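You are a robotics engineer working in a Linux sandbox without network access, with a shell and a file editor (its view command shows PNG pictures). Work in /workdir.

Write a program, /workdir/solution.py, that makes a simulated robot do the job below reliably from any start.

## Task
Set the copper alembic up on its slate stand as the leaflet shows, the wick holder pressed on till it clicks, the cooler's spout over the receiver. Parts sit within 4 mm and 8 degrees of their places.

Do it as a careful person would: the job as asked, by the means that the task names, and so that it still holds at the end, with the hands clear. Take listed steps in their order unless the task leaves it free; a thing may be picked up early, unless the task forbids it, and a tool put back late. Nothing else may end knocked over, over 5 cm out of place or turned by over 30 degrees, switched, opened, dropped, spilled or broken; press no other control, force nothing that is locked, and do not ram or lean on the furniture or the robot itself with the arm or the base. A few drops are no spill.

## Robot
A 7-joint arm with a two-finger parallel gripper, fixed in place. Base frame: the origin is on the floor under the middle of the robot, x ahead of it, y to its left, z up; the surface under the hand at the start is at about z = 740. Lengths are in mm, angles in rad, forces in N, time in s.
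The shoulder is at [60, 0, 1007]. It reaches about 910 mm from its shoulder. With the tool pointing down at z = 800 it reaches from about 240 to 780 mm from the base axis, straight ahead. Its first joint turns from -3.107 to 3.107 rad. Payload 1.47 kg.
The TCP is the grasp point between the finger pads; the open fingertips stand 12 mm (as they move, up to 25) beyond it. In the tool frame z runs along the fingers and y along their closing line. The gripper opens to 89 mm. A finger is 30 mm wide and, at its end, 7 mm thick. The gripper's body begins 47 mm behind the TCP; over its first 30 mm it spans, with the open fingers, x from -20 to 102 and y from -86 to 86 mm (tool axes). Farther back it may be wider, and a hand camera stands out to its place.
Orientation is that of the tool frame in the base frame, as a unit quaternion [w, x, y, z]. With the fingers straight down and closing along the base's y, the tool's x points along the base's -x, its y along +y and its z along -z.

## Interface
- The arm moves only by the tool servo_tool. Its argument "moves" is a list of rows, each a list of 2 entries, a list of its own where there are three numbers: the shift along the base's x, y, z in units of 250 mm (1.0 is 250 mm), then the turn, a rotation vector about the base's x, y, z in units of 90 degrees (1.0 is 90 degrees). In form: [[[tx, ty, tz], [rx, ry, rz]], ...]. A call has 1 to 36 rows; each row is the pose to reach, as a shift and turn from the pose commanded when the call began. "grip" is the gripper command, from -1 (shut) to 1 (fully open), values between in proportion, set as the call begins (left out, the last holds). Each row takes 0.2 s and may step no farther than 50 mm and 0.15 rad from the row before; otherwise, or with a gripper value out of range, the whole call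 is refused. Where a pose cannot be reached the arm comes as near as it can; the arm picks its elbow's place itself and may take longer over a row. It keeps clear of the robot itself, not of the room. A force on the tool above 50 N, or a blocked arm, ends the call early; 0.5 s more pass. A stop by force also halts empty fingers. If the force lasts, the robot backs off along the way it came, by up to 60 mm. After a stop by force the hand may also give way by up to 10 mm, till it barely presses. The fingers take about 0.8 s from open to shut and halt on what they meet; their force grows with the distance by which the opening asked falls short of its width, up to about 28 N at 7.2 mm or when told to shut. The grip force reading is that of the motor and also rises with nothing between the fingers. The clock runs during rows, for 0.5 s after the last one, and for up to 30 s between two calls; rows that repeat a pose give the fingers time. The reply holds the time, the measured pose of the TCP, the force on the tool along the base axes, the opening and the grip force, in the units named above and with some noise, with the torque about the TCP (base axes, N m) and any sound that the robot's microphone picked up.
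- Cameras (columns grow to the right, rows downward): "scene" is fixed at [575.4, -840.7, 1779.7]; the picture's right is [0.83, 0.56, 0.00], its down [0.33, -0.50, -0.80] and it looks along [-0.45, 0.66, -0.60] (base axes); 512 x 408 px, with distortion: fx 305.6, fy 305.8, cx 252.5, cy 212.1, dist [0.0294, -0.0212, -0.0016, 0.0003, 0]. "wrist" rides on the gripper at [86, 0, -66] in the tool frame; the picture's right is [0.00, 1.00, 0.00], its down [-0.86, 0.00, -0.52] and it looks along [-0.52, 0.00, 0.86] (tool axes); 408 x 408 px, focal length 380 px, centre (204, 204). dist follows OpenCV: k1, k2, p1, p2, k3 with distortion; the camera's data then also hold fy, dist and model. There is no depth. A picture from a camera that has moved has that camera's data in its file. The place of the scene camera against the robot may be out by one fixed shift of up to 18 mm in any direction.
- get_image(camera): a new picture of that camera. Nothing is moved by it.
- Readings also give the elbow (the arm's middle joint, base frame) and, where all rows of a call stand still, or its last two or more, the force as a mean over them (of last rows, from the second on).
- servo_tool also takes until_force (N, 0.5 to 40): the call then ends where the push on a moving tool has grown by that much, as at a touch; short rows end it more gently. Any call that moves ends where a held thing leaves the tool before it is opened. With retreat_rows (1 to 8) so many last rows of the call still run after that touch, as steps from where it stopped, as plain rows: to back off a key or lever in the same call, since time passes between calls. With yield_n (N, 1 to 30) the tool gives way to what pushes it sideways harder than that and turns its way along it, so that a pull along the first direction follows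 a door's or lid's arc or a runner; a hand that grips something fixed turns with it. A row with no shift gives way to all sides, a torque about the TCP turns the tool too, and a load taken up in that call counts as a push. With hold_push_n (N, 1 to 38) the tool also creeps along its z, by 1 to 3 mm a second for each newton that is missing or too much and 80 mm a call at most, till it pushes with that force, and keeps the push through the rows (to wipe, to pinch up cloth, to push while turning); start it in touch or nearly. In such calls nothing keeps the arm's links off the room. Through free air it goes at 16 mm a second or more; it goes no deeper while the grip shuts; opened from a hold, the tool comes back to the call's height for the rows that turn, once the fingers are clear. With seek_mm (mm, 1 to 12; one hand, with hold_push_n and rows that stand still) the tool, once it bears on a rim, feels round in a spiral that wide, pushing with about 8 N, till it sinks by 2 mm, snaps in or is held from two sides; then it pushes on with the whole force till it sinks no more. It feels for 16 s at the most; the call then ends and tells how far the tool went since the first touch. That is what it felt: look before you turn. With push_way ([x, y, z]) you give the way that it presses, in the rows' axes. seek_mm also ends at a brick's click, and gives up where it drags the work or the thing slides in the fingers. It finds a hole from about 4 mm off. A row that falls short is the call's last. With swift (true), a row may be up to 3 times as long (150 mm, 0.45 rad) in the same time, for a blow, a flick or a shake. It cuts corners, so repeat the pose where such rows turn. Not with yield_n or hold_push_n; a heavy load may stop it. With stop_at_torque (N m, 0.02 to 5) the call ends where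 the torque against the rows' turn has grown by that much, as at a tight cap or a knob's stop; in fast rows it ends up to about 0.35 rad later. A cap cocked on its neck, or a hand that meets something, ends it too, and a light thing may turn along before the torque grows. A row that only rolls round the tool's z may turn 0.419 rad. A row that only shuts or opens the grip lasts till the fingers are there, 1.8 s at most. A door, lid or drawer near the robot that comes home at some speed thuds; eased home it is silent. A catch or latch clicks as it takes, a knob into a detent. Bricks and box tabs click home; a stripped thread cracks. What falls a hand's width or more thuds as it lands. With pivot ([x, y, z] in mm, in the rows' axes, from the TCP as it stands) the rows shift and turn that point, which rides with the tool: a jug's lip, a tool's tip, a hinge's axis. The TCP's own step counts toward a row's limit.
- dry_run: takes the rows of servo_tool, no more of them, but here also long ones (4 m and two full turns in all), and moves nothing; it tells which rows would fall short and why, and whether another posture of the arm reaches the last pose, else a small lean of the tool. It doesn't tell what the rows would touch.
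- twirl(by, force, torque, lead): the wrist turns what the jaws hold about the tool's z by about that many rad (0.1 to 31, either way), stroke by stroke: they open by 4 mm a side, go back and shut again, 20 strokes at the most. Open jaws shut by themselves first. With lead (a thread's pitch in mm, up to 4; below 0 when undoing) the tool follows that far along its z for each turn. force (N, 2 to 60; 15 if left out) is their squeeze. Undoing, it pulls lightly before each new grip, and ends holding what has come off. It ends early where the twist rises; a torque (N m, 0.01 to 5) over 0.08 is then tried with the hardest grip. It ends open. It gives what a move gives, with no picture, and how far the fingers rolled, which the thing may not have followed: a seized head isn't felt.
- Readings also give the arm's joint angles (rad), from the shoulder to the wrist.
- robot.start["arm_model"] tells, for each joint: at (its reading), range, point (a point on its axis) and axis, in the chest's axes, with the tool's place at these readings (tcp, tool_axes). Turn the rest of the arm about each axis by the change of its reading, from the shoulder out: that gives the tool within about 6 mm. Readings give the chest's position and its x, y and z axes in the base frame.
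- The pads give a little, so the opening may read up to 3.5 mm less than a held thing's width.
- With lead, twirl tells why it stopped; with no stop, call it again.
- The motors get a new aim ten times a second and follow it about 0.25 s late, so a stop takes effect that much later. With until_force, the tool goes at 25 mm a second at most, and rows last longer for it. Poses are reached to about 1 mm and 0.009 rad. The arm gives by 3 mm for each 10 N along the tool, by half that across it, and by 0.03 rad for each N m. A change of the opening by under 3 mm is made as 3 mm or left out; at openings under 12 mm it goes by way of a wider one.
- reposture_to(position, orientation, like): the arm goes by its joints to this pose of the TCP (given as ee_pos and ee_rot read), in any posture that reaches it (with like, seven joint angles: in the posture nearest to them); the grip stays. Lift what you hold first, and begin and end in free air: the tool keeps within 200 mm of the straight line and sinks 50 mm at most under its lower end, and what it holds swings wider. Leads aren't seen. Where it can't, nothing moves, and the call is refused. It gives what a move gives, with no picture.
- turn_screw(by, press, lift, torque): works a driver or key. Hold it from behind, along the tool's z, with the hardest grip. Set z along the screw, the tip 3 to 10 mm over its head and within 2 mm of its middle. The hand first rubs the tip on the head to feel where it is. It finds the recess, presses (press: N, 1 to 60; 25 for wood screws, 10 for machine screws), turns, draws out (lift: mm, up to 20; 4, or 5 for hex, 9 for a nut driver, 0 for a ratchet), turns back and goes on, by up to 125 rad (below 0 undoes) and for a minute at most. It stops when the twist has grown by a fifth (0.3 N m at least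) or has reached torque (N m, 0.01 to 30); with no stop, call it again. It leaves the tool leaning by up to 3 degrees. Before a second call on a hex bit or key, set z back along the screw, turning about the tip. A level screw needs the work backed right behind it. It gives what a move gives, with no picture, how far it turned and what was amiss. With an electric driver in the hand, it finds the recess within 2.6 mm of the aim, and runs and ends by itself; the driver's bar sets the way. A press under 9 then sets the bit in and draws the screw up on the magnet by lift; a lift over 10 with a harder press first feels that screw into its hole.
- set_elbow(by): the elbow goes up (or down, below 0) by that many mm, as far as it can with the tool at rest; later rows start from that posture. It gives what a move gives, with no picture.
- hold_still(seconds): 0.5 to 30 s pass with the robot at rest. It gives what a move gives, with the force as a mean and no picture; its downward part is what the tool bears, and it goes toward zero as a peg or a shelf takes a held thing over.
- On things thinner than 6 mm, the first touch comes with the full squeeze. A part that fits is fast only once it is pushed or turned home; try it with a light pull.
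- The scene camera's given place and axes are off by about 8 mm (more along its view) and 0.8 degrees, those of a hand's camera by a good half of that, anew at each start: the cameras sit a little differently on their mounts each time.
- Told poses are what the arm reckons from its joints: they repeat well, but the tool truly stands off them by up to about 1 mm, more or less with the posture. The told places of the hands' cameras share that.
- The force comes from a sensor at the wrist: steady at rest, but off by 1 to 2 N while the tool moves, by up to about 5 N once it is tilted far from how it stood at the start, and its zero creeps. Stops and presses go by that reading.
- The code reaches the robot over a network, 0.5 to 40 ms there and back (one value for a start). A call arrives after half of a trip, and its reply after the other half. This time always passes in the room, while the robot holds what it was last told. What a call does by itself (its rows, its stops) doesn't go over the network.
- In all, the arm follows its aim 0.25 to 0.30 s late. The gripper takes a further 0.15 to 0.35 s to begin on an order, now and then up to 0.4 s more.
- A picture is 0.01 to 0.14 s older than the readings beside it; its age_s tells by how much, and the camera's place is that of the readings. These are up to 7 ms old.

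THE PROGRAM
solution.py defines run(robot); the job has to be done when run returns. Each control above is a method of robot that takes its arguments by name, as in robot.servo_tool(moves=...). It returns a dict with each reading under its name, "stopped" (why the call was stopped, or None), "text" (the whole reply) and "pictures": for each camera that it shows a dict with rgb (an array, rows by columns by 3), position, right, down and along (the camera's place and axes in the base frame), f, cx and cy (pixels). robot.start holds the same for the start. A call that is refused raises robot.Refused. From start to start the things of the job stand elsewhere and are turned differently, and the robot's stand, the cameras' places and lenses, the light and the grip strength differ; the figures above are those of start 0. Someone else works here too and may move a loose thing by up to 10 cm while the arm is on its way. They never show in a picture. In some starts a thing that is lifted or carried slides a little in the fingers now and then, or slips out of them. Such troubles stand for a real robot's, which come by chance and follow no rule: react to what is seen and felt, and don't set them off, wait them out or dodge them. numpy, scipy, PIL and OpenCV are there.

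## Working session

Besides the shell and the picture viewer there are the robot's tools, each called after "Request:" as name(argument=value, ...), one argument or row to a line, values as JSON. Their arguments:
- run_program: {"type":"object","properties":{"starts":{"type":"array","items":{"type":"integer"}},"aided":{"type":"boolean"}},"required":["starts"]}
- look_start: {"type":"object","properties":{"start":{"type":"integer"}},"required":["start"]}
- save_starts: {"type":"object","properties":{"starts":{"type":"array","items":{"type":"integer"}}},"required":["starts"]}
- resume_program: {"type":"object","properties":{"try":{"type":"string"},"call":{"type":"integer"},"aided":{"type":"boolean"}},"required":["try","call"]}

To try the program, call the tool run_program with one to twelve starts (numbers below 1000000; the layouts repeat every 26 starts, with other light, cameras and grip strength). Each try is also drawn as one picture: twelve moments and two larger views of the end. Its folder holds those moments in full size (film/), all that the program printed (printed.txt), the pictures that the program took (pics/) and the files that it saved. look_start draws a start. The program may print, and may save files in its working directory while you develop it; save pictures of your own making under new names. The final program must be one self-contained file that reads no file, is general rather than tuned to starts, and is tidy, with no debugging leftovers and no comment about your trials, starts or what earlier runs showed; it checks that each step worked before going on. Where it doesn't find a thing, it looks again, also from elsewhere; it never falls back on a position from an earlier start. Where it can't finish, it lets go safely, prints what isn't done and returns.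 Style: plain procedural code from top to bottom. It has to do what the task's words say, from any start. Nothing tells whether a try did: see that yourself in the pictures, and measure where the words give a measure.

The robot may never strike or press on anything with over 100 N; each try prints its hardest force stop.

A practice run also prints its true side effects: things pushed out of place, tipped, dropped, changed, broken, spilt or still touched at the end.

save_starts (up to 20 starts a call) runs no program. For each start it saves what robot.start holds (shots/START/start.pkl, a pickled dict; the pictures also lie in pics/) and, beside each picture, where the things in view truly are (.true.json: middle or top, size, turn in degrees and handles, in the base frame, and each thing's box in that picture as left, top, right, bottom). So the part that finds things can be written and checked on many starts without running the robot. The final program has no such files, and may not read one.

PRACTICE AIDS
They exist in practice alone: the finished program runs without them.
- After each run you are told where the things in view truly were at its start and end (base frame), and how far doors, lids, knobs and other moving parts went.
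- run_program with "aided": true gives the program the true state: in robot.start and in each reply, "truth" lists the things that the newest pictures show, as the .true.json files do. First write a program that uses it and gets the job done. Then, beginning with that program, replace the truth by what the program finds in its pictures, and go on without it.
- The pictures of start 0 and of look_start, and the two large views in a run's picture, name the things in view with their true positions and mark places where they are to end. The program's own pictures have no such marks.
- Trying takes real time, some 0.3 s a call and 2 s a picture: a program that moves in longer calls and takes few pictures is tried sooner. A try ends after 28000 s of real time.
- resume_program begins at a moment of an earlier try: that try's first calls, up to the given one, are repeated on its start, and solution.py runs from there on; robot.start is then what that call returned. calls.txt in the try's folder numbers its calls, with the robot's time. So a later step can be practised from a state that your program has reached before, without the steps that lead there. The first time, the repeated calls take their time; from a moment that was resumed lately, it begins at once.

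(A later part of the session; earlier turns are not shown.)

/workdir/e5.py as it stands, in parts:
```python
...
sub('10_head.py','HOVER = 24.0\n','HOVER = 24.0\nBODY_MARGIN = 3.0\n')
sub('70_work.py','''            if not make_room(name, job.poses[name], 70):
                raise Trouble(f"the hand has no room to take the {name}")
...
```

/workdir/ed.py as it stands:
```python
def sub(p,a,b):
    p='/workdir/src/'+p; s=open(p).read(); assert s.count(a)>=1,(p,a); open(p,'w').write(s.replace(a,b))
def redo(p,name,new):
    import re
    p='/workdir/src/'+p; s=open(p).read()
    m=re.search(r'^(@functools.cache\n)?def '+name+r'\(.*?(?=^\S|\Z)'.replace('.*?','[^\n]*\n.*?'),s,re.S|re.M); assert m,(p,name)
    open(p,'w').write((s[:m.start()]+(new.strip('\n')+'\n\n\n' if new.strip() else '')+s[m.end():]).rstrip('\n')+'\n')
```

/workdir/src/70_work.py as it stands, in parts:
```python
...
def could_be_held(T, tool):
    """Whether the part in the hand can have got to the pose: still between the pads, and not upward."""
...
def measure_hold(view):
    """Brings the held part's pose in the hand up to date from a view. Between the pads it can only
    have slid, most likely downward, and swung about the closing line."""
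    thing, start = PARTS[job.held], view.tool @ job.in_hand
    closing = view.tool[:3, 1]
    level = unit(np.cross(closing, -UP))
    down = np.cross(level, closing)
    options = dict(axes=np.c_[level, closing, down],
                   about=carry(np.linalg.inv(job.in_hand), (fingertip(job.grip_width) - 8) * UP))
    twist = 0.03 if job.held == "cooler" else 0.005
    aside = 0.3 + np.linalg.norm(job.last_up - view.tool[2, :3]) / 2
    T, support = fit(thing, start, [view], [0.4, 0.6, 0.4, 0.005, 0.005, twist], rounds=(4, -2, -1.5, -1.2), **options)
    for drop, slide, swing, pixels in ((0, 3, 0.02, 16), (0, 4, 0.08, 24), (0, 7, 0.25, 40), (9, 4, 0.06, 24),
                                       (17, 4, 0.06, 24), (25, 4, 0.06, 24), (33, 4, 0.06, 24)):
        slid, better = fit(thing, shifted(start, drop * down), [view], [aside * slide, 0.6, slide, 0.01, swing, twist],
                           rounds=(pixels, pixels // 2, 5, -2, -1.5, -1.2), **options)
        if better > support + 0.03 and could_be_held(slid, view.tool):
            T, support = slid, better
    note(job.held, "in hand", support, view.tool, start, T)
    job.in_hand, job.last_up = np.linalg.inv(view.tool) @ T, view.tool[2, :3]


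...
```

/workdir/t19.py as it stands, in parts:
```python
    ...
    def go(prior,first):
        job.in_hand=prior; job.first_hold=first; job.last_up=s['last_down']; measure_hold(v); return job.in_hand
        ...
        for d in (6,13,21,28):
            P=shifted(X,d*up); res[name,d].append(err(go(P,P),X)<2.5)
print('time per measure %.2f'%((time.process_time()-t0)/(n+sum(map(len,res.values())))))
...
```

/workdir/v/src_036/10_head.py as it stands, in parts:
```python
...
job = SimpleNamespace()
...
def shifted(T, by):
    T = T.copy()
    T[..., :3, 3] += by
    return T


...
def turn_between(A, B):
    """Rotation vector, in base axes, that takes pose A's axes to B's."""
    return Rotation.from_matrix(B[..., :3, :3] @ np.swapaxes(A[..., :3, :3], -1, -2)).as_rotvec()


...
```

```bash
cd /workdir && python3 - <<'E'
exec(open('ed.py').read())
sub('70_work.py','''    for drop, slide, swing, pixels in ((0, 3, 0.02, 16), (0, 4, 0.08, 24), (0, 7, 0.25, 40), (9, 4, 0.06, 24),
                                       (17, 4, 0.06, 24), (25, 4, 0.06, 24), (33, 4, 0.06, 24)):
''','''    needed = support + 0.03
    for drop, slide, swing, pixels in [(drop, 2, 0.02, 12) for drop in range(3, 34, 4)] + [(3, 4, 0.08, 24), (3, 7, 0.25, 40), (15, 6, 0.15, 40)]:
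''')
sub('70_work.py','''        if better > support + 0.03 and could_be_held(slid, view.tool):
            T, support = slid, better
''','''        if better > needed + swing / 8 and could_be_held(slid, view.tool):
            T, support, needed = slid, better, better
''')
s=open('t19.py').read()
s=s.replace("P=shifted(X,d*up); res[name,d].append(err(go(P,P),X)<2.5)","""P=shifted(X,d*up); Y=go(P,P); res[name,d].append(err(Y,X)<2.5)
            if err(Y,X)>2.5 and part==0 and name in sys.argv[2].split(','): print('   ',name,h['run'],h['call'],d,Y[:3,3]-X[:3,3],'%.1f'%np.degrees(turn_between(X,Y))[1],'%.2f vs %.2f'%(job.sup,sup0))""").replace("n+=1\n","n+=1; sup0=job.sup\n")
open('t19.py','w').write(s)
E
(OMP_NUM_THREADS=1 python3 t19.py 0 pipe,column,receiver > v/o0.txt 2>&1 & OMP_NUM_THREADS=1 python3 t19.py 1 x > v/o1.txt 2>&1; wait); cat v/o0.txt v/o1.txt
```

```text
    pipe 020_start30 359 6 [ 0.24 -0.11 -5.97] 0.1 0.37 vs 0.33
    pipe 020_start30 359 13 [ 0.6  -0.12 -4.37] 0.4 0.37 vs 0.33
    pipe 020_start30 359 21 [ 0.63 -0.13 -4.37] 0.4 0.37 vs 0.33
    pipe 020_start30 359 28 [ 1.13 -0.07 -7.96] 0.7 0.36 vs 0.33
020_start36 232 stove now [0.38 0.27 0.36] 0.39 before [ 1.08  0.01 -0.94]
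020_start36 487 pipe now [-0.21 -0.09 -0.03] 0.35 before [-0.37 -0.11 -4.69]
    pipe 020_start37 447 6 [ 0.43 -0.02 -5.94] 0.1 0.39 vs 0.37
    pipe 020_start37 447 13 [ 0.5  -0.13 -4.46] 0.3 0.40 vs 0.37
    pipe 020_start37 447 21 [ 0.5  -0.14 -4.46] 0.3 0.40 vs 0.37
    pipe 020_start37 447 28 [ 0.48 -0.15 -5.06] 0.2 0.40 vs 0.37
020_start39 173 stove now [ 0.05  0.14 -0.03] 0.37 before [ 0.88  0.26 -2.02]
    pipe 020_start41 547 6 [ 0.25  0.02 -5.93] 0.1 0.36 vs 0.34
    pipe 020_start41 547 13 [  0.13  -0.01 -12.99] 0.0 0.34 vs 0.34
    pipe 020_start41 547 21 [ 0.56 -0.07 -4.33] 0.3 0.36 vs 0.34
    pipe 020_start41 547 28 [ 0.37 -0.06 -3.68] 0.2 0.36 vs 0.34
036_start42 326 coil now [-0.23  0.12 -0.06] 0.32 before [-6.53  0.32 -2.21]
    pipe 036_start42 355 6 [ 0.35  0.09 -5.94] 0.1 0.37 vs 0.37
    pipe 036_start42 355 13 [ 0.67 -0.01 -8.05] 0.4 0.37 vs 0.37
    pipe 036_start42 355 21 [ 0.67 -0.02 -8.05] 0.4 0.37 vs 0.37
    pipe 036_start42 355 28 [ 0.61  0.01 -7.17] 0.4 0.38 vs 0.37
    receiver 036_start43 269 13 [ 1.24  0.06 -3.56] -1.8 0.44 vs 0.44
    receiver 036_start43 269 21 [ 1.68  0.   -4.35] -1.9 0.45 vs 0.44
    receiver 036_start43 269 28 [ 1.63  0.02 -4.2 ] -1.9 0.44 vs 0.44
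036_start43 380 pipe now [-0.21  0.61  7.85] 0.40 before [0.56 0.62 2.82]
    pipe 036_start43 394 6 [-0.01  0.06  4.89] -0.0 0.38 vs 0.37
    pipe 036_start43 394 13 [-0.1   0.13  5.9 ] -0.1 0.38 vs 0.37
    pipe 036_start43 394 21 [-0.07  0.12  5.97] -0.0 0.38 vs 0.37
    pipe 036_start43 430 6 [-0.59  0.17  4.77] -0.3 0.39 vs 0.37
    pipe 036_start43 430 13 [-0.65  0.19  5.08] -0.4 0.39 vs 0.37
    pipe 036_start43 430 21 [-0.65  0.19  5.04] -0.4 0.39 vs 0.37
    pipe 036_start43 430 28 [-0.44  0.16  3.13] -0.3 0.39 vs 0.37
    pipe 036_start43 521 6 [ 0.19 -0.13 -5.98] 0.0 0.41 vs 0.39
    pipe 036_start43 521 13 [ 1.5   0.09 -8.93] 0.8 0.42 vs 0.39
    pipe 036_start43 521 21 [ 1.49  0.09 -8.79] 0.8 0.42 vs 0.39
    pipe 036_start43 521 28 [ 1.27  0.14 -7.21] 0.8 0.42 vs 0.39
    receiver 036_start44 287 21 [ 1.5   0.14 -4.05] -1.8 0.42 vs 0.41
    receiver 036_start44 287 28 [ 1.29  0.14 -3.49] -1.5 0.42 vs 0.41
    pipe 036_start46 371 6 [ 0.18 -0.15 -5.95] 0.1 0.37 vs 0.35
    pipe 036_start46 371 13 [ 1.26 -0.6  -8.58] 0.8 0.38 vs 0.35
    pipe 036_start46 371 21 [ 1.15 -0.51 -8.57] 0.7 0.38 vs 0.35
    pipe 036_start46 371 28 [ 1.05 -0.52 -7.92] 0.7 0.38 vs 0.35
    pipe 036_start49 355 6 [ 0.32  0.12 -5.98] 0.1 0.39 vs 0.37
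    pipe 036_start49 355 13 [ 1.27  0.15 -8.38] 0.8 0.40 vs 0.37
    pipe 036_start49 355 21 [ 1.14  0.17 -8.34] 0.7 0.39 vs 0.37
    pipe 036_start49 355 28 [ 1.18  0.05 -7.53] 0.8 0.40 vs 0.37
    pipe 036_start53 391 6 [ 0.03 -0.05 -5.99] 0.0 0.36 vs 0.36
    pipe 036_start53 391 13 [ 1.37 -0.29 -5.42] 0.8 0.38 vs 0.36
    pipe 036_start53 391 21 [ 1.32 -0.3  -5.34] 0.9 0.38 vs 0.36
    pipe 036_start53 391 28 [ 0.84 -0.29 -3.96] 0.6 0.38 vs 0.36
    receiver 036_start55 261 13 [ 1.43  0.19 -4.13] -1.8 0.41 vs 0.42
    receiver 036_start55 261 21 [ 1.5   0.18 -4.25] -1.8 0.41 vs 0.42
    receiver 036_start55 261 28 [ 1.5   0.15 -4.18] -1.8 0.41 vs 0.42
    receiver 036_start57 307 6 [ 0.54  0.01 -3.96] -3.4 0.43 vs 0.40
    receiver 036_start57 307 13 [ 0.75  0.   -4.25] -3.4 0.44 vs 0.40
    receiver 036_start57 307 21 [ 0.76  0.   -4.22] -3.4 0.44 vs 0.40
    receiver 036_start57 307 28 [  4.65   0.01 -28.31] 4.1 0.42 vs 0.40
    pipe 036_start60 410 6 [ 0.34  0.09 -5.96] 0.1 0.36 vs 0.36
    pipe 036_start60 410 13 [ 0.84  0.04 -9.05] 0.5 0.37 vs 0.36
    pipe 036_start60 410 21 [ 0.84  0.04 -9.  ] 0.5 0.37 vs 0.36
    pipe 036_start60 410 28 [ 0.38  0.17 -4.28] 0.3 0.36 vs 0.36
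    receiver 036_start61 253 6 [ 0.68 -0.02 -3.46] -2.3 0.39 vs 0.37
    receiver 036_start61 253 13 [ 0.96 -0.04 -4.36] -2.7 0.41 vs 0.37
    receiver 036_start61 253 28 [ 1.22 -0.14 -4.13] -2.3 0.41 vs 0.37
time per measure 0.18
burner ['9/9', '9/9', '9/9', '9/9']
wick holder ['13/13', '13/13', '13/13', '13/13']
stove ['8/8', '6/8', '6/8', '3/8']
boiler ['11/11', '11/11', '11/11', '11/11']
column ['8/8', '8/8', '8/8', '8/8']
herb insert ['12/12', '12/12', '12/12', '12/12']
dome ['8/8', '8/8', '8/8', '8/8']
receiver ['9/11', '7/11', '7/11', '6/11']
cooler ['8/8', '7/8', '7/8', '7/8']
coil ['12/12', '12/12', '12/12', '12/12']
pipe ['0/11', '0/11', '0/11', '1/11']
020_start29 123 stove now [ 0.01  0.13 -0.04] 0.39 before [ 0.53  0.05 -1.54]
020_start36 490 pipe now [-0.09  0.24 -0.02] 0.31 before [ 9.17  0.57 -1.16]
036_start42 317 coil now [-0.05  0.17 -0.01] 0.36 before [ 7.3  -0.6   0.52]
036_start46 321 coil now [-2.29 -0.21 -0.18] 0.46 before [-2.74 -0.24 -2.69]
036_start46 374 pipe now [ 0.22 -0.18 -0.  ] 0.36 before [ 0.83 -0.29 -3.44]
036_start61 109 stove now [0.43 0.07 0.19] 0.43 before [ 1.11 -0.15 -1.24]
time per measure 0.18
burner ['8/8', '8/8', '8/8', '8/8']
wick holder ['12/12', '12/12', '12/12', '12/12']
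stove ['9/9', '6/9', '7/9', '3/9']
boiler ['10/10', '10/10', '10/10', '10/10']
column ['9/9', '9/9', '8/9', '8/9']
herb insert ['10/10', '10/10', '10/10', '10/10']
dome ['11/11', '11/11', '11/11', '11/11']
receiver ['9/9', '8/9', '7/9', '5/9']
cooler ['10/10', '8/10', '7/10', '6/10']
coil ['9/10', '10/10', '10/10', '10/10']
pipe ['0/13', '1/13', '1/13', '2/13']
```

```bash
cd /workdir; ls; wc -l src/*; cat src/10_head* src/20_shapes*
```

```text
acc.py
base.py
build.sh
calls.py
collect_body.py
crops.py
dev.py
devtail.py
e1.py
e2.py
e3.py
e4.py
e5.py
e6.py
e7.py
ed.py
final.py
fs1.py
gt.py
last.py
mk.sh
mosaic.py
nb.sh
nt.sh
p1.py
p2.py
p3.py
p4.py
pic.py
pics
raw.py
runs
shapefit.py
shots
show.py
solution.py
src
start0
t1.py
t10.py
t11.py
t12.py
t13.py
t14.py
t15.py
t16.py
t17.py
t18.py
t19.py
t2.py
t3.py
t4.py
t5.py
t6.py
t7.py
t8.py
t9.py
tab.py
testfind.py
v
x1.py
x_drop.py
x_holder.py
x_pipe.py
x_res.py
z.py
   104 src/10_head.py
   204 src/20_shapes.py
    94 src/25_models.py
   191 src/30_see.py
   358 src/35_find.py
   130 src/40_arm.py
   152 src/45_move.py
   224 src/50_look.py
   187 src/60_plan.py
   367 src/70_work.py
  2011 total
"""Sets the copper alembic up on its slate stand, part by part, in the order of the leaflet.

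Everything is found with the wrist camera by fitting the parts' known shapes to the edges in
its pictures. Lengths are in mm; poses are 4 x 4 matrices in the base frame.
"""
import functools
from types import SimpleNamespace

import cv2
import numpy as np
from scipy import ndimage
from scipy.spatial import cKDTree
from scipy.spatial.transform import Rotation

UP = np.array([0.0, 0.0, 1.0])
TABLE_Z = 740.0
BOARD_THICKNESS = 12.0
FULL_OPENING = 88.8
MAST = np.array([-100.0, 167.0])
STRAIGHT_ELBOW = 0.6
STANDOFF = 55.0
HOVER = 24.0
BODY_MARGIN = 3.0
GIVE = np.array([0.15, 0.15, 0.3])
LIKELY = 0.65
COLOURS = ["copper", "brass", "bluish", "busy", "black"]

job = SimpleNamespace()


class Trouble(Exception):
    """A step did not work out; the message says which."""


class Slipped(Trouble):
    """The fingers have lost the part."""


# ---------------------------------------------------------------- poses

def unit(v):
    return v / (np.linalg.norm(v, axis=-1, keepdims=True) + 1e-12)


def pose(place=(0, 0, 0), turn=(0, 0, 0)):
    """Pose, or stack of poses, from places and rotation vectors."""
    place, turn = np.broadcast_arrays(np.asarray(place, float), np.asarray(turn, float))
    T = np.zeros(place.shape[:-1] + (4, 4))
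    T[..., :3, :3] = Rotation.from_rotvec(turn.reshape(-1, 3).copy()).as_matrix().reshape(T[..., :3, :3].shape)
    T[..., :3, 3] = place
    T[..., 3, 3] = 1
    return T


def carry(T, points):
    """Points of a frame, expressed in the frame that T is given in."""
    points = np.asarray(points, float)
    moved = points @ np.swapaxes(T[..., :3, :3], -1, -2)
    return moved + (T[..., :3, 3] if points.ndim == 1 or T.ndim == 2 else T[..., None, :3, 3])


def shifted(T, by):
    T = T.copy()
    T[..., :3, 3] += by
    return T


def nudged(T, step, pivot):
    """T shifted by step[:3] and turned by step[3:] about the pivot."""
    return pose(pivot + step[:3], step[3:]) @ shifted(T, -pivot)


def turn_between(A, B):
    """Rotation vector, in base axes, that takes pose A's axes to B's."""
    return Rotation.from_matrix(B[..., :3, :3] @ np.swapaxes(A[..., :3, :3], -1, -2)).as_rotvec()


def angle_between(a, b):
    return np.arccos(np.clip((unit(a) * unit(b)).sum(-1), -1, 1))


def tilt_of(T):
    return np.degrees(angle_between(T[..., :3, 2], UP))


def heading_of(T):
    return np.arctan2(T[..., 1, 0], T[..., 0, 0])


def leaning(lean, heading):
    """Rotation vectors that tip the vertical by lean toward the compass direction heading."""
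    lean, heading = np.broadcast_arrays(lean, heading)
    return np.stack([-np.sin(heading) * lean, np.cos(heading) * lean, 0.0 * lean], -1)


def spins(count):
    """Turns about the z axis, evenly spread round the circle."""
    return pose(turn=np.arange(count)[:, None] * 2 * np.pi / count * UP)


def combinations(*ranges):
    return [a.ravel() for a in np.meshgrid(*ranges, indexing="ij")]


# ---------------------------------------------------------------- shapes

def piece(kind, **fields):
    empty = np.zeros((0, 3))
    blank = dict(clear=False, skin=None, crease=empty, crease_way=empty, crease_normal=empty)
    return SimpleNamespace(kind=kind, **{**blank, **fields})


def gap_map(section):
    """Distance from a turned piece, its hollows filled, by radius and height in half millimetres."""
    filled = np.maximum.accumulate(section[:, ::-1], axis=1)[:, ::-1]
    filled = np.pad(filled, ((160, 160), (0, 160))) > 0
    return (ndimage.distance_transform_edt(~filled) - ndimage.distance_transform_edt(filled))[::2, ::2] / 4


def turned(outline, at=(0, 0, 0), clear=False):
    """A lathe-turned piece. Its outline runs (radius, height) outward from the foot, up and back in;
    a word in it names the material from there on. A clear piece hides nothing."""
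    corners, materials = [], []
    for entry in outline:
        if isinstance(entry, str):
            material = entry
        else:
            corners.append(entry)
            materials.append(material)
    corners, materials = np.array(corners, float), np.array(materials[1:])
    ways = np.diff(corners, axis=0)
    normals = unit(ways[:, ::-1] * [1, -1])
    sharp = (angle_between(normals[:-1], normals[1:]) > 0.55) | (materials[:-1] != materials[1:])
    blend = np.r_[normals[:1], unit(normals[:-1] + normals[1:]), normals[-1:]]
    is_crease = np.r_[True, sharp, True]
    rows, smooth = [], []
    for i, way in enumerate(ways):
        count = int(np.ceil(np.linalg.norm(way) / 2.2))
        share = (np.arange(count)[:, None] + 0.5) / count
        first, last = (normals[i] if is_crease[j] else blend[j] for j in (i, i + 1))
        rows.append(np.c_[corners[i] + share * way, unit(first + share * (last - first))])
        smooth += [True] * (count - 1) + [not is_crease[i + 1]]
    rows = np.concatenate(rows)

    def spun(flat, count):
        turn = np.arange(count) * 2 * np.pi / count
        r, z = np.broadcast_arrays(flat[..., :1], flat[..., 1:] + 0 * turn)
        return np.stack([r * np.cos(turn), r * np.sin(turn), z], -1)

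    circles = [(corners[i], blend[i], max(16, int(2.2 * corners[i, 0])))
               for i in np.flatnonzero(is_crease & (corners[:, 0] > 1))]
    section = np.zeros((int(corners[:, 1].max() * 4) + 3, int(corners[:, 0].max() * 4) + 3), np.uint8)
    cv2.fillPoly(section, [np.rint(corners * 4).astype(np.int32)], 1)
    around = 48 if corners[:, 0].max() > 12 else 24
    return piece("turned", at=np.array(at, float), corners=corners, section=section, materials=materials, clear=clear,
                 gaps=gap_map(section), skin=spun(rows[:, :2], around) + at, skin_normal=spun(rows[:, 2:], around),
                 smooth=np.array(smooth[:-1]),
                 crease=np.concatenate([spun(c, n) for c, _, n in circles]) + at,
                 crease_way=np.concatenate([np.cross(UP, spun(np.array([1.0, 0]), n)) for _, _, n in circles]),
                 crease_normal=np.concatenate([spun(b, n) for _, b, n in circles]))


def tube(material, radius, path):
    """A thin tube along a path of (x, z) points."""
    path = np.array(path, float)
    run = np.r_[0, np.cumsum(np.linalg.norm(np.diff(path, axis=0), axis=1))]
    at = np.linspace(1, run[-1] - 1, int(run[-1] / 2))
    centres = np.c_[np.interp(at, run, path[:, 0]), 0 * at, np.interp(at, run, path[:, 1])]
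    across = np.cross(unit(np.gradient(centres, axis=0)), [0, 1, 0])
    turn = np.arange(16)[:, None] * np.pi / 8
    normals = across[:, None] * np.cos(turn) + np.sin(turn) * [0, 1, 0]
    return piece("tube", centres=centres, radius=radius, skin=centres[:, None] + radius * normals, skin_normal=normals,
                 smooth=np.zeros(len(at) - 1, bool), material=material, tree=cKDTree(centres))


def slab(low, high):
    """A box, seen by its top and bottom edges."""
    low, high = np.array(low, float), np.array(high, float)
    points, ways, normals = [], [], []
    for long, side, level in zip(*combinations([0, 1], [0, 1], [0, 1])):
        line = np.tile([low, high][level], (int((high - low)[long] / 5), 1))
        line[:, long] = np.linspace(low[long] + 3, high[long] - 3, len(line))
        line[:, 1 - long] = [low, high][side][1 - long]
        points.append(line)
        ways.append(0 * line + np.eye(3)[long])
        normals.append(0 * line + unit(np.eye(3)[1 - long] * (2 * side - 1) + UP))
    return piece("slab", low=low, high=high, crease=np.concatenate(points), crease_way=np.concatenate(ways),
                 crease_normal=np.concatenate(normals))


def surface_dots(shape, count):
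    """Evenly spread dots on the outside of a piece, its mouths capped: places, normals, materials, area of each."""
    if shape.kind == "tube":
        rows = np.linspace(0, len(shape.skin) - 1, count // 2).astype(int)
        columns = 7 * np.arange(len(rows)) % 16
        area = 4 * np.pi * shape.radius * len(shape.skin) / len(rows)
        return shape.skin[rows, columns], shape.skin_normal[rows, columns], [shape.material] * len(rows), area
    heights = shape.corners[:, 1]
    last = heights.argmax()
    first = np.flatnonzero(heights[:last] == heights.min())[-1]
    corners = np.r_[[[0, heights.min()]], shape.corners[first:last + 1], [[0, heights.max()]]]
    materials = shape.materials[np.clip(np.arange(first - 1, last + 1), 0, last - 1)]
    fine = np.linspace(0, len(corners) - 1, 50 * (len(corners) - 1) + 1)
    r, z = (np.interp(fine, np.arange(len(corners)), corners[:, k]) for k in (0, 1))
    areas = np.cumsum(np.pi * (r[1:] + r[:-1]) * np.hypot(np.diff(r), np.diff(z)))
    at = np.searchsorted(areas, (np.arange(count) + 0.5) / count * areas[-1])
    turn = np.arange(count) * 2.39996
    outward = np.c_[np.cos(turn), np.sin(turn), 0 * turn]
    normals = unit(outward * np.diff(z)[at, None] - UP * np.diff(r)[at, None])
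    return shape.at + outward * r[at, None] + UP * z[at, None], normals, materials[at // 50], areas[-1] / count


def model(*pieces, **fields):
    """A rigid thing made of pieces, with dots on its surface and the ball that holds it."""
    dots, normals, materials, areas = [], [], [], []
    for shape in pieces:
        if shape.kind == "slab":
            found = np.stack(combinations(*zip(shape.low, shape.high)), 1), np.zeros((8, 3)), ["plain"] * 8, 0.0
        else:
            found = surface_dots(shape, 260 if shape is pieces[0] else 50)
        for collected, new in zip((dots, normals, materials), found):
            collected.append(new)
        areas += [found[3]] * len(found[0])
    dots = np.concatenate(dots)
    middle = UP * (dots[:, 2].min() + dots[:, 2].max()) / 2
    looks = ["busy" if m in ("steel", "glass") else m for m in np.concatenate(materials)]
    colours = np.array([COLOURS.index(look) if look in COLOURS else -1 for look in looks])
    return SimpleNamespace(pieces=pieces, dots=dots, normals=np.concatenate(normals), areas=np.array(areas),
                           colours=colours, colour=np.bincount(colours + 1, minlength=2)[1:].argmax(), middle=middle,
                           size=np.linalg.norm(dots - middle, axis=1).max() + 1, **fields)


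def gap_to(shape, points):
    """Distance of points (model frame) from a piece; below zero inside it."""
    if shape.kind == "slab":
        over = np.maximum(shape.low - points, points - shape.high)
        return np.linalg.norm(np.maximum(over, 0), axis=1) + np.minimum(over.max(1), 0)
    if shape.kind == "tube":
        return shape.tree.query(points)[0] - shape.radius
    local = points - shape.at
    cell = np.c_[2 * local[:, 2] + 80.5, 2 * np.hypot(local[:, 0], local[:, 1]) + 0.5]
    within = np.clip(cell, 0, np.array(shape.gaps.shape) - 1)
    return shape.gaps[tuple(within.astype(int).T)] + np.abs(cell - within).max(1) / 3


def is_inside(shape, points):
    if shape.kind == "slab":
        return ((points > shape.low) & (points < shape.high)).all(-1)
    local = points - shape.at
    rows, columns = shape.section.shape
    r = np.minimum(np.hypot(local[..., 0], local[..., 1]) * 4 + 0.5, columns - 1).astype(int)
    z = np.clip(local[..., 2] * 4 + 0.5, -1, rows - 1).astype(int)
    return shape.section[z, r] > 0


def is_hidden(thing, points, eye):
    """Which points (model frame) the model's own solid hides from the eye."""
    hidden = np.zeros(len(points), bool)
    rays = unit(eye - points)
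    for shape in thing.pieces:
        if shape.kind == "tube" or shape.clear:
            continue
        if shape.kind == "slab":
            centre, size = (shape.low + shape.high) / 2, np.linalg.norm(shape.high - shape.low) / 2
            steps = np.array([1.5, 4, 9, 20, 45])
        else:
            radius, height = shape.corners.max(0)
            foot = shape.corners[:, 1].min()
            centre, size = shape.at + UP * (height + foot) / 2, np.hypot(radius, (height - foot) / 2)
            steps = np.arange(0, 2 * size, 1.4)
        nearest = ((centre - points) * rays).sum(1)
        miss = np.linalg.norm(centre - points - nearest[:, None] * rays, axis=1)
        test = np.flatnonzero((miss < size) & (nearest > -size) & ~hidden)
        begin = np.maximum(nearest[test] - size, 0)[:, None]
        samples = points[test, None] + (begin + steps)[..., None] * rays[test, None]
        hidden[test] = is_inside(shape, samples).any(1)
    return hidden


def visible_edges(thing, eye):
    """Points on the creases and outlines that the eye (model frame) sees, each with the normal
    of the plane through the eye that touches the edge there."""
    points, planes, normals = [], [], []
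    for shape in thing.pieces:
        across = unit(np.cross(shape.crease_way, shape.crease - eye))
        points.append(shape.crease)
        planes.append(across * np.where((across * shape.crease_normal).sum(1, keepdims=True) < 0, -1, 1))
        normals.append(shape.crease_normal)
        if shape.skin is None:
            continue
        facing = ((eye - shape.skin) * shape.skin_normal).sum(2)
        for axis in (0, 1):
            beside = np.roll(facing, -1, axis)
            flips = facing * beside < 0
            if axis == 0:
                flips &= np.r_[shape.smooth, False][:, None]
            i, j = np.nonzero(flips)
            k, m = (i + 1, j) if axis == 0 else (i, (j + 1) % facing.shape[1])
            share = (facing[i, j] / (facing[i, j] - beside[i, j]))[:, None]
            normal = unit(shape.skin_normal[i, j] * (1 - share) + shape.skin_normal[k, m] * share)
            points.append(shape.skin[i, j] * (1 - share) + shape.skin[k, m] * share)
            planes.append(normal)
            normals.append(normal)
    points, planes, normals = (np.concatenate(a) for a in (points, planes, normals))
    seen = ~is_hidden(thing, points + 0.5 * normals, eye)
    return points[seen], planes[seen]
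```

```bash
cd /workdir; cat src/50_look* src/60_plan*
```

```text
# ---------------------------------------------------------------- looking

def take_view():
    return make_view(job.robot.get_image(camera="wrist")["pictures"]["wrist"])


def look_around(point, distance, slants, subject=None, toward=None):
    """Views of a point from different sides, one for each wished slant (degrees off the vertical), as far
    as the arm can take them. Only the subject may stand in the line of sight."""
    slant, heading, roll, scale = combinations(np.radians([10, 21, 32, 44, 56]), np.arange(12) * np.pi / 6,
                                               np.arange(8) * np.pi / 4, [1, 1.3, 1.7])
    cameras = (pose(point, leaning(slant, heading)) @ pose((scale * distance)[:, None] * UP)
               @ pose(turn=(heading + roll)[:, None] * UP) @ pose(turn=[np.pi, 0, 0]))
    tools = cameras @ np.linalg.inv(job.mount)
    lean = angle_between(tools[:, :3, 2], -UP)
    kept = np.flatnonzero((lean < 1.0) & clear_of_robot(tools))
    q, reached = solve_arm(tools[kept])
    kept, q = kept[reached], q[reached]
    obstacles = others_than()
    room = np.minimum(hand_room(tools[kept], FULL_OPENING, obstacles), load_room(tools[kept], obstacles))
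    free = (room > 25) & (arm_room(q, obstacles) > 10)
    kept, q = kept[free], q[free]
    sight = point + unit(cameras[kept, None, :3, 3] - point) * np.arange(25, 180, 8)[:, None]
    hidden = distance_to(sight, hiders(subject)).min(1, initial=99) < 8 if subject else 0
    cost = 2.5 * (scale[kept] - 1) + 0.6 * lean[kept] + 2.0 * hidden
    if toward is not None:
        cost += 0.5 * (1 - np.cos(heading[kept] - toward))
    views = []
    for wished in np.radians(slants):
        ranking = cost + 2.2 * np.abs(slant[kept] - wished) + 0.08 * np.abs(q - job.q).sum(1)
        for i in np.argsort(ranking)[:5]:
            if travel(tools[kept[i]], q[i]):
                if not job.held and job.opening < FULL_OPENING - 4:
                    set_opening(FULL_OPENING)
                views.append(take_view())
                apart = np.abs(np.angle(np.exp(1j * (heading[kept] - heading[kept[i]]))))
                cost += 2.2 * np.maximum(1 - apart / 1.9, 0) ** 1.5
                break
    if not views:
        raise Trouble("the arm can't bring the camera to where it has to look")
    return views


def stand_seen_near(point):
    """Looks down on a point from the robot's side; returns the stand's pose if the picture shows it."""
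    views = look_around(point, 560, [21], toward=np.arctan2(*(job.shoulder - point)[1::-1]))
    x, y, heading = combinations(*[np.arange(-260, 261, 13)] * 2, np.radians(np.arange(0, 180, 7.5)))
    slate, contrast = find_slab(STAND, pose(point + np.c_[x, y, 0 * x], heading[:, None] * UP), views, -1)
    fits = [fit(STAND, T, views, [4, 4, 8, 0, 0, 0.02]) for T in slate @ spins(2)]
    stand, support = max(fits, key=lambda found: found[1])
    return stand if contrast > 0.4 and support > 0.29 else None


def sweep_for_stand():
    """Looks over the table, ever farther to both sides of the hand, until the stand is in view and is seen
    again in a picture aimed at it."""
    ahead = np.arctan2(*(job.tool[:3, 3] - job.shoulder)[1::-1])
    level = (TABLE_Z + BOARD_THICKNESS) * UP
    for distance, turn in zip(*combinations([560, 430, 690], [0, 0.5, -0.5, 1.0, -1.0, 1.5, -1.5])):
        way = np.array([np.cos(ahead + turn), np.sin(ahead + turn), 0])
        stand = stand_seen_near(job.shoulder * [1, 1, 0] + distance * way + level)
        if stand is not None:
            stand = stand_seen_near(stand[:3, 3] * [1, 1, 0] + level)
        if stand is not None:
            return stand
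    raise Trouble("the slate stand is nowhere to be seen")


def measure_stand(stand, views, rounds):
    """Fits the stand, the board and the camera's seat on the hand to the views."""
    views = [view for view in views if views_of(stand[:3, 3], [view], 20, 1)]
    stand, = calibrate([(STAND, stand, views, [5, 5, 6, 0, 0, 0.02])], rounds)
    for view in views:
        view.open = open_pixels(view)
    board = fit(BOARD, stand, views, [4, 4, 0, 0, 0, 0.015])[0]
    job.poses.update(stand=stand, board=board, posts=board)
    return stand


def find_leaflet(views):
    """Notes where the leaflet stands behind the board; tells whether it is seen."""
    u, v, turn = combinations(np.arange(-300, 301, 15), np.arange(130, 341, 12), np.radians(np.arange(-28, 29, 4)))
    poses = (job.poses["board"] @ pose(np.c_[u, v, 0 * u - BOARD_THICKNESS], turn[:, None] * UP)
             @ pose(turn=[LEAFLET_SLOPE, 0, 0]))
    leaflet, contrast = find_slab(LEAFLET, poses, views, 1)
    if contrast > 0.4:
        job.poses["leaflet"] = leaflet
    return contrast > 0.4


def slate_colour(views):
    points = carry(job.poses["stand"], np.stack(combinations(np.arange(-130, 131, 10), [-45, 45], [SLATE]), 1))
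    pixels = [project(view, points)[0] for view in views]
    return np.median(np.concatenate([sample(v.rgb, p)[sample(v.open, p) > 0] for v, p in zip(views, pixels)]), 0)


def measure_surroundings(stand, views):
    """From a first guess at the stand's pose: measures the stand and the camera, and finds the leaflet."""
    stand = measure_stand(stand, views, (14, 10, 6, 4, -2, -1.5))
    for along in (0, -150, 150):
        views += look_around(carry(stand, [along, 200, 30]), 560, [32], toward=heading_of(stand) - np.pi / 2)
        if find_leaflet(views):
            break
    job.table = TABLE_Z + 140
    close = look_around(carry(stand, [-60, 0, 30]), 230, [32, 21, 32])
    close += look_around(carry(stand, [50, 0, 70]), 190, [32, 10, 44])
    stand = measure_stand(stand, views + close, (6, -2, -1.5, -1.2, -1))
    support = fit(STAND, stand, close, np.zeros(6), rounds=())[1]
    note("stand support", support)
    if support < 0.3:
        raise Trouble("what looked like the stand doesn't from close by")


def survey():
    """Looks the whole table over: the stand, the leaflet, what is in its place already and the loose parts."""
    kept = ["stand", "board", "posts", "leaflet", *job.seated] if job.seated else []
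    job.poses = {name: T for name, T in job.poses.items() if name in kept}
    job.table = TABLE_Z + (140 if job.seated else 230)
    stand = job.poses["stand"] if job.seated else sweep_for_stand()
    views = []
    for along in (330, 110, -110, -330):
        views += look_around(carry(stand, [along, 15, 15]), 400, [32, 32, 32])
    if not job.seated:
        measure_surroundings(stand, views)
        stand = job.poses["stand"]
    check_seats()
    job.table, job.slate_colour = stand[2, 3] - BOARD_THICKNESS, slate_colour(views)
    find_parts([name for name in PARTS if name not in job.poses], views, stand[:3, 3], 700)
    due = next((name for name in PARTS if name not in job.seated), None)
    if due and due not in job.poses and check_seat(due):
        job.seated.append(due)
    corners = [(-400, 200, 10), (400, 200, 10), (-200, -130, 10), (200, -130, 10), (-450, -50, 10), (450, -50, 10)]
    middles = [(-20, 0, 200), (0, 170, 10), (0, -100, 10)]
    for point in carry(stand, middles + corners if due == "pipe" else corners + middles):
        missing = [name for name in PARTS if name not in job.poses]
        if missing:
            find_parts(missing, look_around(point, 360, [44, 32, 44]), point, 260)
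    # While the pipe isn't seen, the arm keeps clear of its posts and will look for it there first.
    job.poses.setdefault("pipe", job.poses["posts"] @ PIPE_ON_BOARD)
    note("surveyed", job.seated, [name for name in THINGS if name not in job.poses])


def search_near(name):
    """Looks for a part round about where it was."""
    middle = carry(job.poses[name], PARTS[name].middle)
    find_parts([name], look_around(middle, 340, [32, 44, 32]), middle, 200)
    note(name, "searched", job.poses.get(name))


def locate(name):
    """Looks closely at a loose part, and round about if it isn't where it was. Notes its pose and
    returns the views."""
    thing = PARTS[name]
    for _ in range(3):
        if name not in job.poses:
            break
        known = job.poses[name]
        middle = carry(known, thing.middle)
        views = look_around(middle, 150 + thing.size, [32, 44, 21] if tilt_of(known) > 1 else [32, 32], name)
        del job.poses[name]
        paint(views)
        offers = pipe_offers(views) if name == "pipe" else offers_at(middle, [name], views)
        offers = [offer(name, known, views)] + [found for found in offers if has_room(name, found[2])]
        merit, _, T = max(offers, key=lambda found: found[0])
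        note(name, "located", merit, T)
        if merit > LIKELY:
            job.poses[name] = with_spout_trued(T, views)[0] if name == "cooler" else T
            return views
        job.poses[name] = known
        search_near(name)
    raise Trouble(f"the {name} isn't to be found")


def place_of(name):
    """The pose that a part is to have, on its base as that was last seen."""
    thing, stand = PARTS[name], job.poses["stand"]
    if name == "pipe":
        short, long = job.poses["dome"][:3, 3], job.poses["coil"][:3, 3]
        middle = (short + long) / 2 * [1, 1, 0] + (long[2] + thing.place[2]) * UP
        return pose(middle, np.arctan2(*(long - short)[1::-1]) * UP)
    return pose(job.poses[thing.base][:3, 3], heading_of(stand) * UP) @ pose(thing.place)


def fit_at(name, place, views):
    """A part's pose and edge support, fitted from its place and from poses raised and cocked there."""
    thing, others = PARTS[name], hiders(name)
    spread = np.array([2, 2, 3.5, 0.05, 0.05, 0.08 * (name in KEYED)])
    best = fit(thing, place, views, spread / 3, others, axes=place[:3, :3], rounds=(4, -2, -1.5, -1.2))
    leans = leaning(np.r_[0, 0, [min(6 / thing.size, 0.35)] * 6], np.arange(8) * np.pi / 3)
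    raised = min(thing.depth, 12) * np.r_[0, 1, [0.6] * 6]
    for start in place @ pose(raised[:, None] * UP, leans):
        found = fit(thing, start, views, spread, others, axes=place[:3, :3])
        if found[1] > best[1] + 0.015:
            best = found
    return best


def check_seat(name):
    """Looks closely and tells whether a part sits well in its place; notes its pose if it is thereabouts."""
    thing, place = PARTS[name], place_of(name)
    views = look_around(carry(place, thing.middle * (1 if name == "pipe" else 1.6)), 150 + thing.size, [32, 44], name)
    job.poses.pop(name, None)
    T, support = fit_at(name, place, views)
    off = carry(np.linalg.inv(place), T[:3, 3])
    askew = np.degrees(angle_between(T[:3, 0], place[:3, 0])) if name == "pipe" else 0
    note(name, "checked", support, off, tilt_of(T), askew)
    if support < (0.35 if name == "wick holder" and not job.clicked else 0.25):
        return False
    if np.hypot(*off[:2]) > 4 or abs(off[2]) > 2.5 or tilt_of(T) > 5 or askew > 5:
        job.poses[name] = T
        return False
    level = pose(T[:3, 3] * [1, 1, 0] + place[2, 3] * UP, heading_of(T) * UP)
    job.poses[name] = fit(thing, level, views, [1, 1, 0.2, 0.003, 0.003, 0.02], hiders(name), rounds=(-1.5, -1))[0]
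    return True


def check_seats():
    """Checks again, from the top down, the parts that were in their places. One that bears a well seated part,
    or is shut in by it, can't have left its own place."""
    for name in reversed(PARTS):
        above = [other for other in PARTS if PARTS[other].base == name] + ["pipe"] * (name == "dome")
        if name in job.seated and not {*above} & {*job.seated} and COVERS.get(name) not in job.poses:
            if not check_seat(name):
                job.seated.remove(name)
# ---------------------------------------------------------------- planning grips

def zone_holds(thing, radius, low, high):
    """Tool poses, in the part's frame, that put the pads on a zone; with what each costs."""
    slants, levels = np.radians(np.arange(0, 136, 11.25)), np.linspace(low + 1.5, high - 1.5, 8)
    slant, level, across, deep = combinations(slants, levels, [0, -5, 5, -10, 10], [0, 3, 6, 10, 15])
    tip = fingertip(2 * radius)
    tools = (pose(level[:, None] * UP, (np.pi + slant)[:, None] * [0, 1, 0])
             @ pose(np.c_[across, 0 * deep, deep - tip]))
    heights = np.linspace(low, high, 60)
    x, _, z = np.moveaxis(carry(np.linalg.inv(tools), heights[:, None] * UP), -1, 0)
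    on_pads = (np.abs(x) < 14.5) & (z < tip - 0.3) & (z > tip - 27)
    contact = on_pads.mean(1) * (high - low)
    centre = (on_pads * heights).sum(1) / np.maximum(on_pads.sum(1), 1)
    beyond = tip - (on_pads * z).sum(1) / np.maximum(on_pads.sum(1), 1)
    cost = (1.2 * np.maximum(1 - contact / 18, 0) + 0.02 * np.abs(across) + 0.15 * np.maximum(6 - beyond, 0)
            + 0.008 * np.abs(centre - thing.middle[2]) * np.sin(slant))
    room = hand_room(tools @ pose(0.5 * UP), 2 * radius + 2.4, [(thing, pose())], False)
    cost[(contact < 5.3) | (room < 0.7)] = np.inf
    best = cost.reshape(13, 8, 25).argmin(1)
    chosen = (np.arange(13)[:, None] * 200 + best * 25 + np.arange(25)).ravel()
    chosen = chosen[np.isfinite(cost[chosen])]
    return np.r_[tools[chosen], tools[chosen] @ spins(2)[1]], np.tile(cost[chosen], 2)


def pipe_holds():
    """Tool poses, in the pipe's frame, all round its straight stretches; with what each costs. The best is
    from above, near its middle, with the camera toward the long leg. In the shallowest ones, for a pipe
    that lies flat, the pads' corners reach no farther than the tube does."""
    frames = np.r_[PIPE_SLANT @ pose(np.array([[20], [41], [62], [83]]) * UP), [PIPE_LEG @ pose(16 * UP)]]
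    frame, roll, slant, deep, side = combinations(range(5), range(24), np.radians(np.arange(-45, 46, 15)), [0, 7, 12],
                                                  [0, 1])
    cost = 0.3 * np.abs(frame - 1) + 0.1 * (12 - deep)
    deep = np.where(deep, deep, (4.2 - 15 * np.abs(np.sin(slant))) / np.cos(slant))
    tools = (frames[frame] @ spins(24)[roll] @ pose(turn=(np.pi / 2 + slant)[:, None] * [0, 1, 0])
             @ pose((deep - fingertip(2 * PIPE_RADIUS))[:, None] * UP) @ spins(2)[side])
    downward = tools[:, 2, 2] < 0.02
    return tools[downward], (cost + 1.5 * (tools[:, 0, 0] < -0.1))[downward]


@functools.cache
def holds_of(name):
    """The ways to hold a part: the tool's pose in the part's frame, the width between the pads, how much wider
    the fingers stand while they come and go, and a cost."""
    thing, holds = PARTS[name], []
    zones = [(zone[0], *zone_holds(thing, *zone)) for zone in thing.zones]
    for radius, tools, costs in zones or [(PIPE_RADIUS, *pipe_holds())]:
        for gape, extra in ((17, 0), (9, 0.5)):
            room = np.min([hand_room(tools @ pose(-back * UP), 2 * radius + gape, [(thing, pose())], False)
                           for back in (0, 14, 30, STANDOFF)], 0)
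            holds += [SimpleNamespace(tool=tool, width=2 * radius, gape=gape, cost=cost + extra)
                      for tool, cost in zip(tools[room > 1], costs[room > 1])]
    return holds


def lean_cost(tools):
    return (angle_between(tools[..., :3, 2], -UP) / 0.75) ** 2


def tight_cost(room):
    """What it costs to come so near to things; plans keep a margin that a loaded hand may use up."""
    return np.where(room > (0.1 if job.held else 1.0), 1.2 * np.maximum(1 - room / 8, 0) ** 2, np.inf)


def least_costs(tools, opening, obstacles):
    """For each row of tool poses, about the least that one of them can cost."""
    cost = lean_cost(tools)
    cost[cost > 5] = np.inf
    kept = np.isfinite(cost)
    cost[kept] += tight_cost(hand_room(tools[kept], opening, obstacles, roughly=True))
    return cost.min(1)


def stance_costs(tools, hold, obstacles, rise):
    """For tool poses at which a part is taken or set down: a cost, endless where the hand has no room or the
    arm doesn't reach on the way to and from it; and the joint angles."""
    cost, joints = np.full(len(tools), np.inf), np.zeros((len(tools), 7))
    opened = np.stack([tools @ pose(-back * UP) for back in (0, 14, 30, STANDOFF)])
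    raised = np.stack([shifted(tools, share * rise * UP) for share in (0, 0.3, 0.6, 1)])
    kept = np.flatnonzero((lean_cost(tools) < 5) & clear_of_robot(tools))
    room, wide = np.full(len(tools), np.inf), hold.width + hold.gape
    for poses, opening in ((opened[:1], wide), (raised, hold.width), (opened[1:], wide)):
        room[kept] = np.minimum(room[kept], hand_room(poses[:, kept], opening, obstacles).min(0))
        kept = kept[np.isfinite(tight_cost(room[kept]))]
    if len(kept) == 0:
        return cost, joints
    q, reached = solve_arm(tools[kept])
    for ends in (opened[-1], raised[-1]):
        reached &= solve_arm(ends[kept], q)[1]
    reached &= arm_room(q, obstacles) > 0
    awkward = (np.maximum(0.95 - q[:, 3], 0) + 2 * np.maximum(0.45 - np.abs(q[:, 5]), 0)
               + np.maximum(np.abs(q[:, 6]) - 2.4, 0) + 0.1 * np.abs(q[:, 4]) + 0.02 * np.abs(q[:, 6]))
    total = lean_cost(tools[kept]) + tight_cost(room[kept]) + awkward
    cost[kept], joints[kept] = np.where(reached, total, np.inf), q
    return cost, joints


def turns_of(name):
    """The turns about its axis in which a part may be taken."""
    return spins(1 if name == "pipe" else 24)


def rise_for(name):
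    """How far above its place a part is well clear of its socket and of what it shuts in."""
    return SHUTS_IN.get(name, PARTS[name].depth) + HOVER


def lift_for(name):
    """How far a part is lifted when it is taken: out of its socket, if it may be in one."""
    raised = job.poses[name][2, 3] > job.poses["stand"][2, 3] + SLATE - 4
    return max(45, raised * rise_for(name))


def obstacles_near(point, *left_out):
    return [(thing, T) for thing, T in others_than(*left_out)
            if np.linalg.norm(carry(T, thing.middle) - point) < thing.size + 520]


def plan_grip(name, place, steepest=180):
    """The cheapest way to take a part from where it is so that it can be set at the place, if one is given,
    with the hand at most so many degrees off the part's axis. Returns the hold, turned as it is to be taken,
    with the joint angles and the whole cost; or None."""
    T, turns = job.poses[name], turns_of(name)
    if name not in KEYED:
        T = T @ pose(turn=np.arctan2(T[2, 1], T[2, 0]) * UP)
    here = obstacles_near(T[:3, 3], name)
    there = [] if place is None else obstacles_near(place[:3, 3], name)
    ranked = []
    for width, gape in {(hold.width, hold.gape) for hold in holds_of(name)}:
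        holds = [h for h in holds_of(name) if (h.width, h.gape) == (width, gape) and 180 - tilt_of(h.tool) <= steepest]
        tools = np.reshape([hold.tool for hold in holds], (-1, 1, 4, 4))
        least = least_costs(T @ turns @ tools, width + gape, here)
        if place is not None:
            least += 1.3 * least_costs(place @ turns[::3] @ tools, width, there)
        ranked += [(bound + hold.cost, hold) for bound, hold in zip(least, holds)]
    best, tried = None, []
    for least, hold in sorted(ranked, key=lambda pair: pair[0]):
        if least > (best.cost - 0.2 if best else 12):
            break
        tried.append((hold.width, hold.gape, *hold.tool[:3, 0].round(2)))
        if tried.count(tried[-1]) > (3 if best else 10):
            continue
        tools = T @ turns @ hold.tool
        cost, q = stance_costs(tools, hold, here, lift_for(name))
        cost += hold.cost + 2 * np.abs(tools[:, 2, 1])
        if place is not None and np.isfinite(cost).any():
            setting = 1.3 * stance_costs(place @ turns @ hold.tool, hold, there, rise_for(name))[0]
            cost += setting if name in KEYED else setting.min()
        i = cost.argmin()
        if cost[i] < (best.cost if best else np.inf):
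            best = SimpleNamespace(tool=np.linalg.inv(job.poses[name]) @ tools[i], width=hold.width, gape=hold.gape,
                                   q=q[i], cost=cost[i])
    return best


def choose_grip(name, is_next):
    """A hold for the part, and whether it serves to set it in its place, which only the next part needs.
    Where the hand would have to lean far there, the part is rather stood up on a free spot first."""
    hold = is_next and plan_grip(name, place_of(name), 50)
    if hold:
        return hold, True
    for spot in free_spots(name)[:2] if tilt_of(job.poses[name]) > 5 and name != "pipe" else ():
        hold = plan_grip(name, pose(spot))
        if hold:
            return hold, False
    hold = is_next and plan_grip(name, place_of(name), 92)
    return (hold, True) if hold else (plan_grip(name, None), False)


def free_spots(name):
    """A few roomy and well reached places on the flat of the board or the table, the best first."""
    size = PARTS[name].size
    u, v = combinations(np.arange(-420, 421, 20), np.arange(-110, 191, 20))
    spots = carry(job.poses["board"], np.c_[u, v, 0 * u])
    spots[:, 2] = ground_under(spots)
    around = ground_under(spots[:, None] + carry(spins(10), [size + 8, 0, 0]))
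    things = others_than(name, "board")
    room = np.min([distance_to(spots + height * UP, things, False) for height in (10, 50, 100)], 0) - size
    reach = np.linalg.norm((spots - job.shoulder)[:, :2], axis=1)
    merit = (np.minimum(room, 90) - 0.25 * np.maximum(np.abs(reach - 540) - 60, 0)
             - 0.15 * np.maximum(MAST[0] + 350 - spots[:, 0], 0))
    merit[(np.ptp(around, axis=1) > 1) | (room < 15)] = -np.inf
    chosen = []
    while len(chosen) < 4 and np.isfinite(merit.max()):
        chosen.append(spots[merit.argmax()])
        merit[np.linalg.norm(spots - chosen[-1], axis=1) < 90] = -np.inf
    return chosen
```

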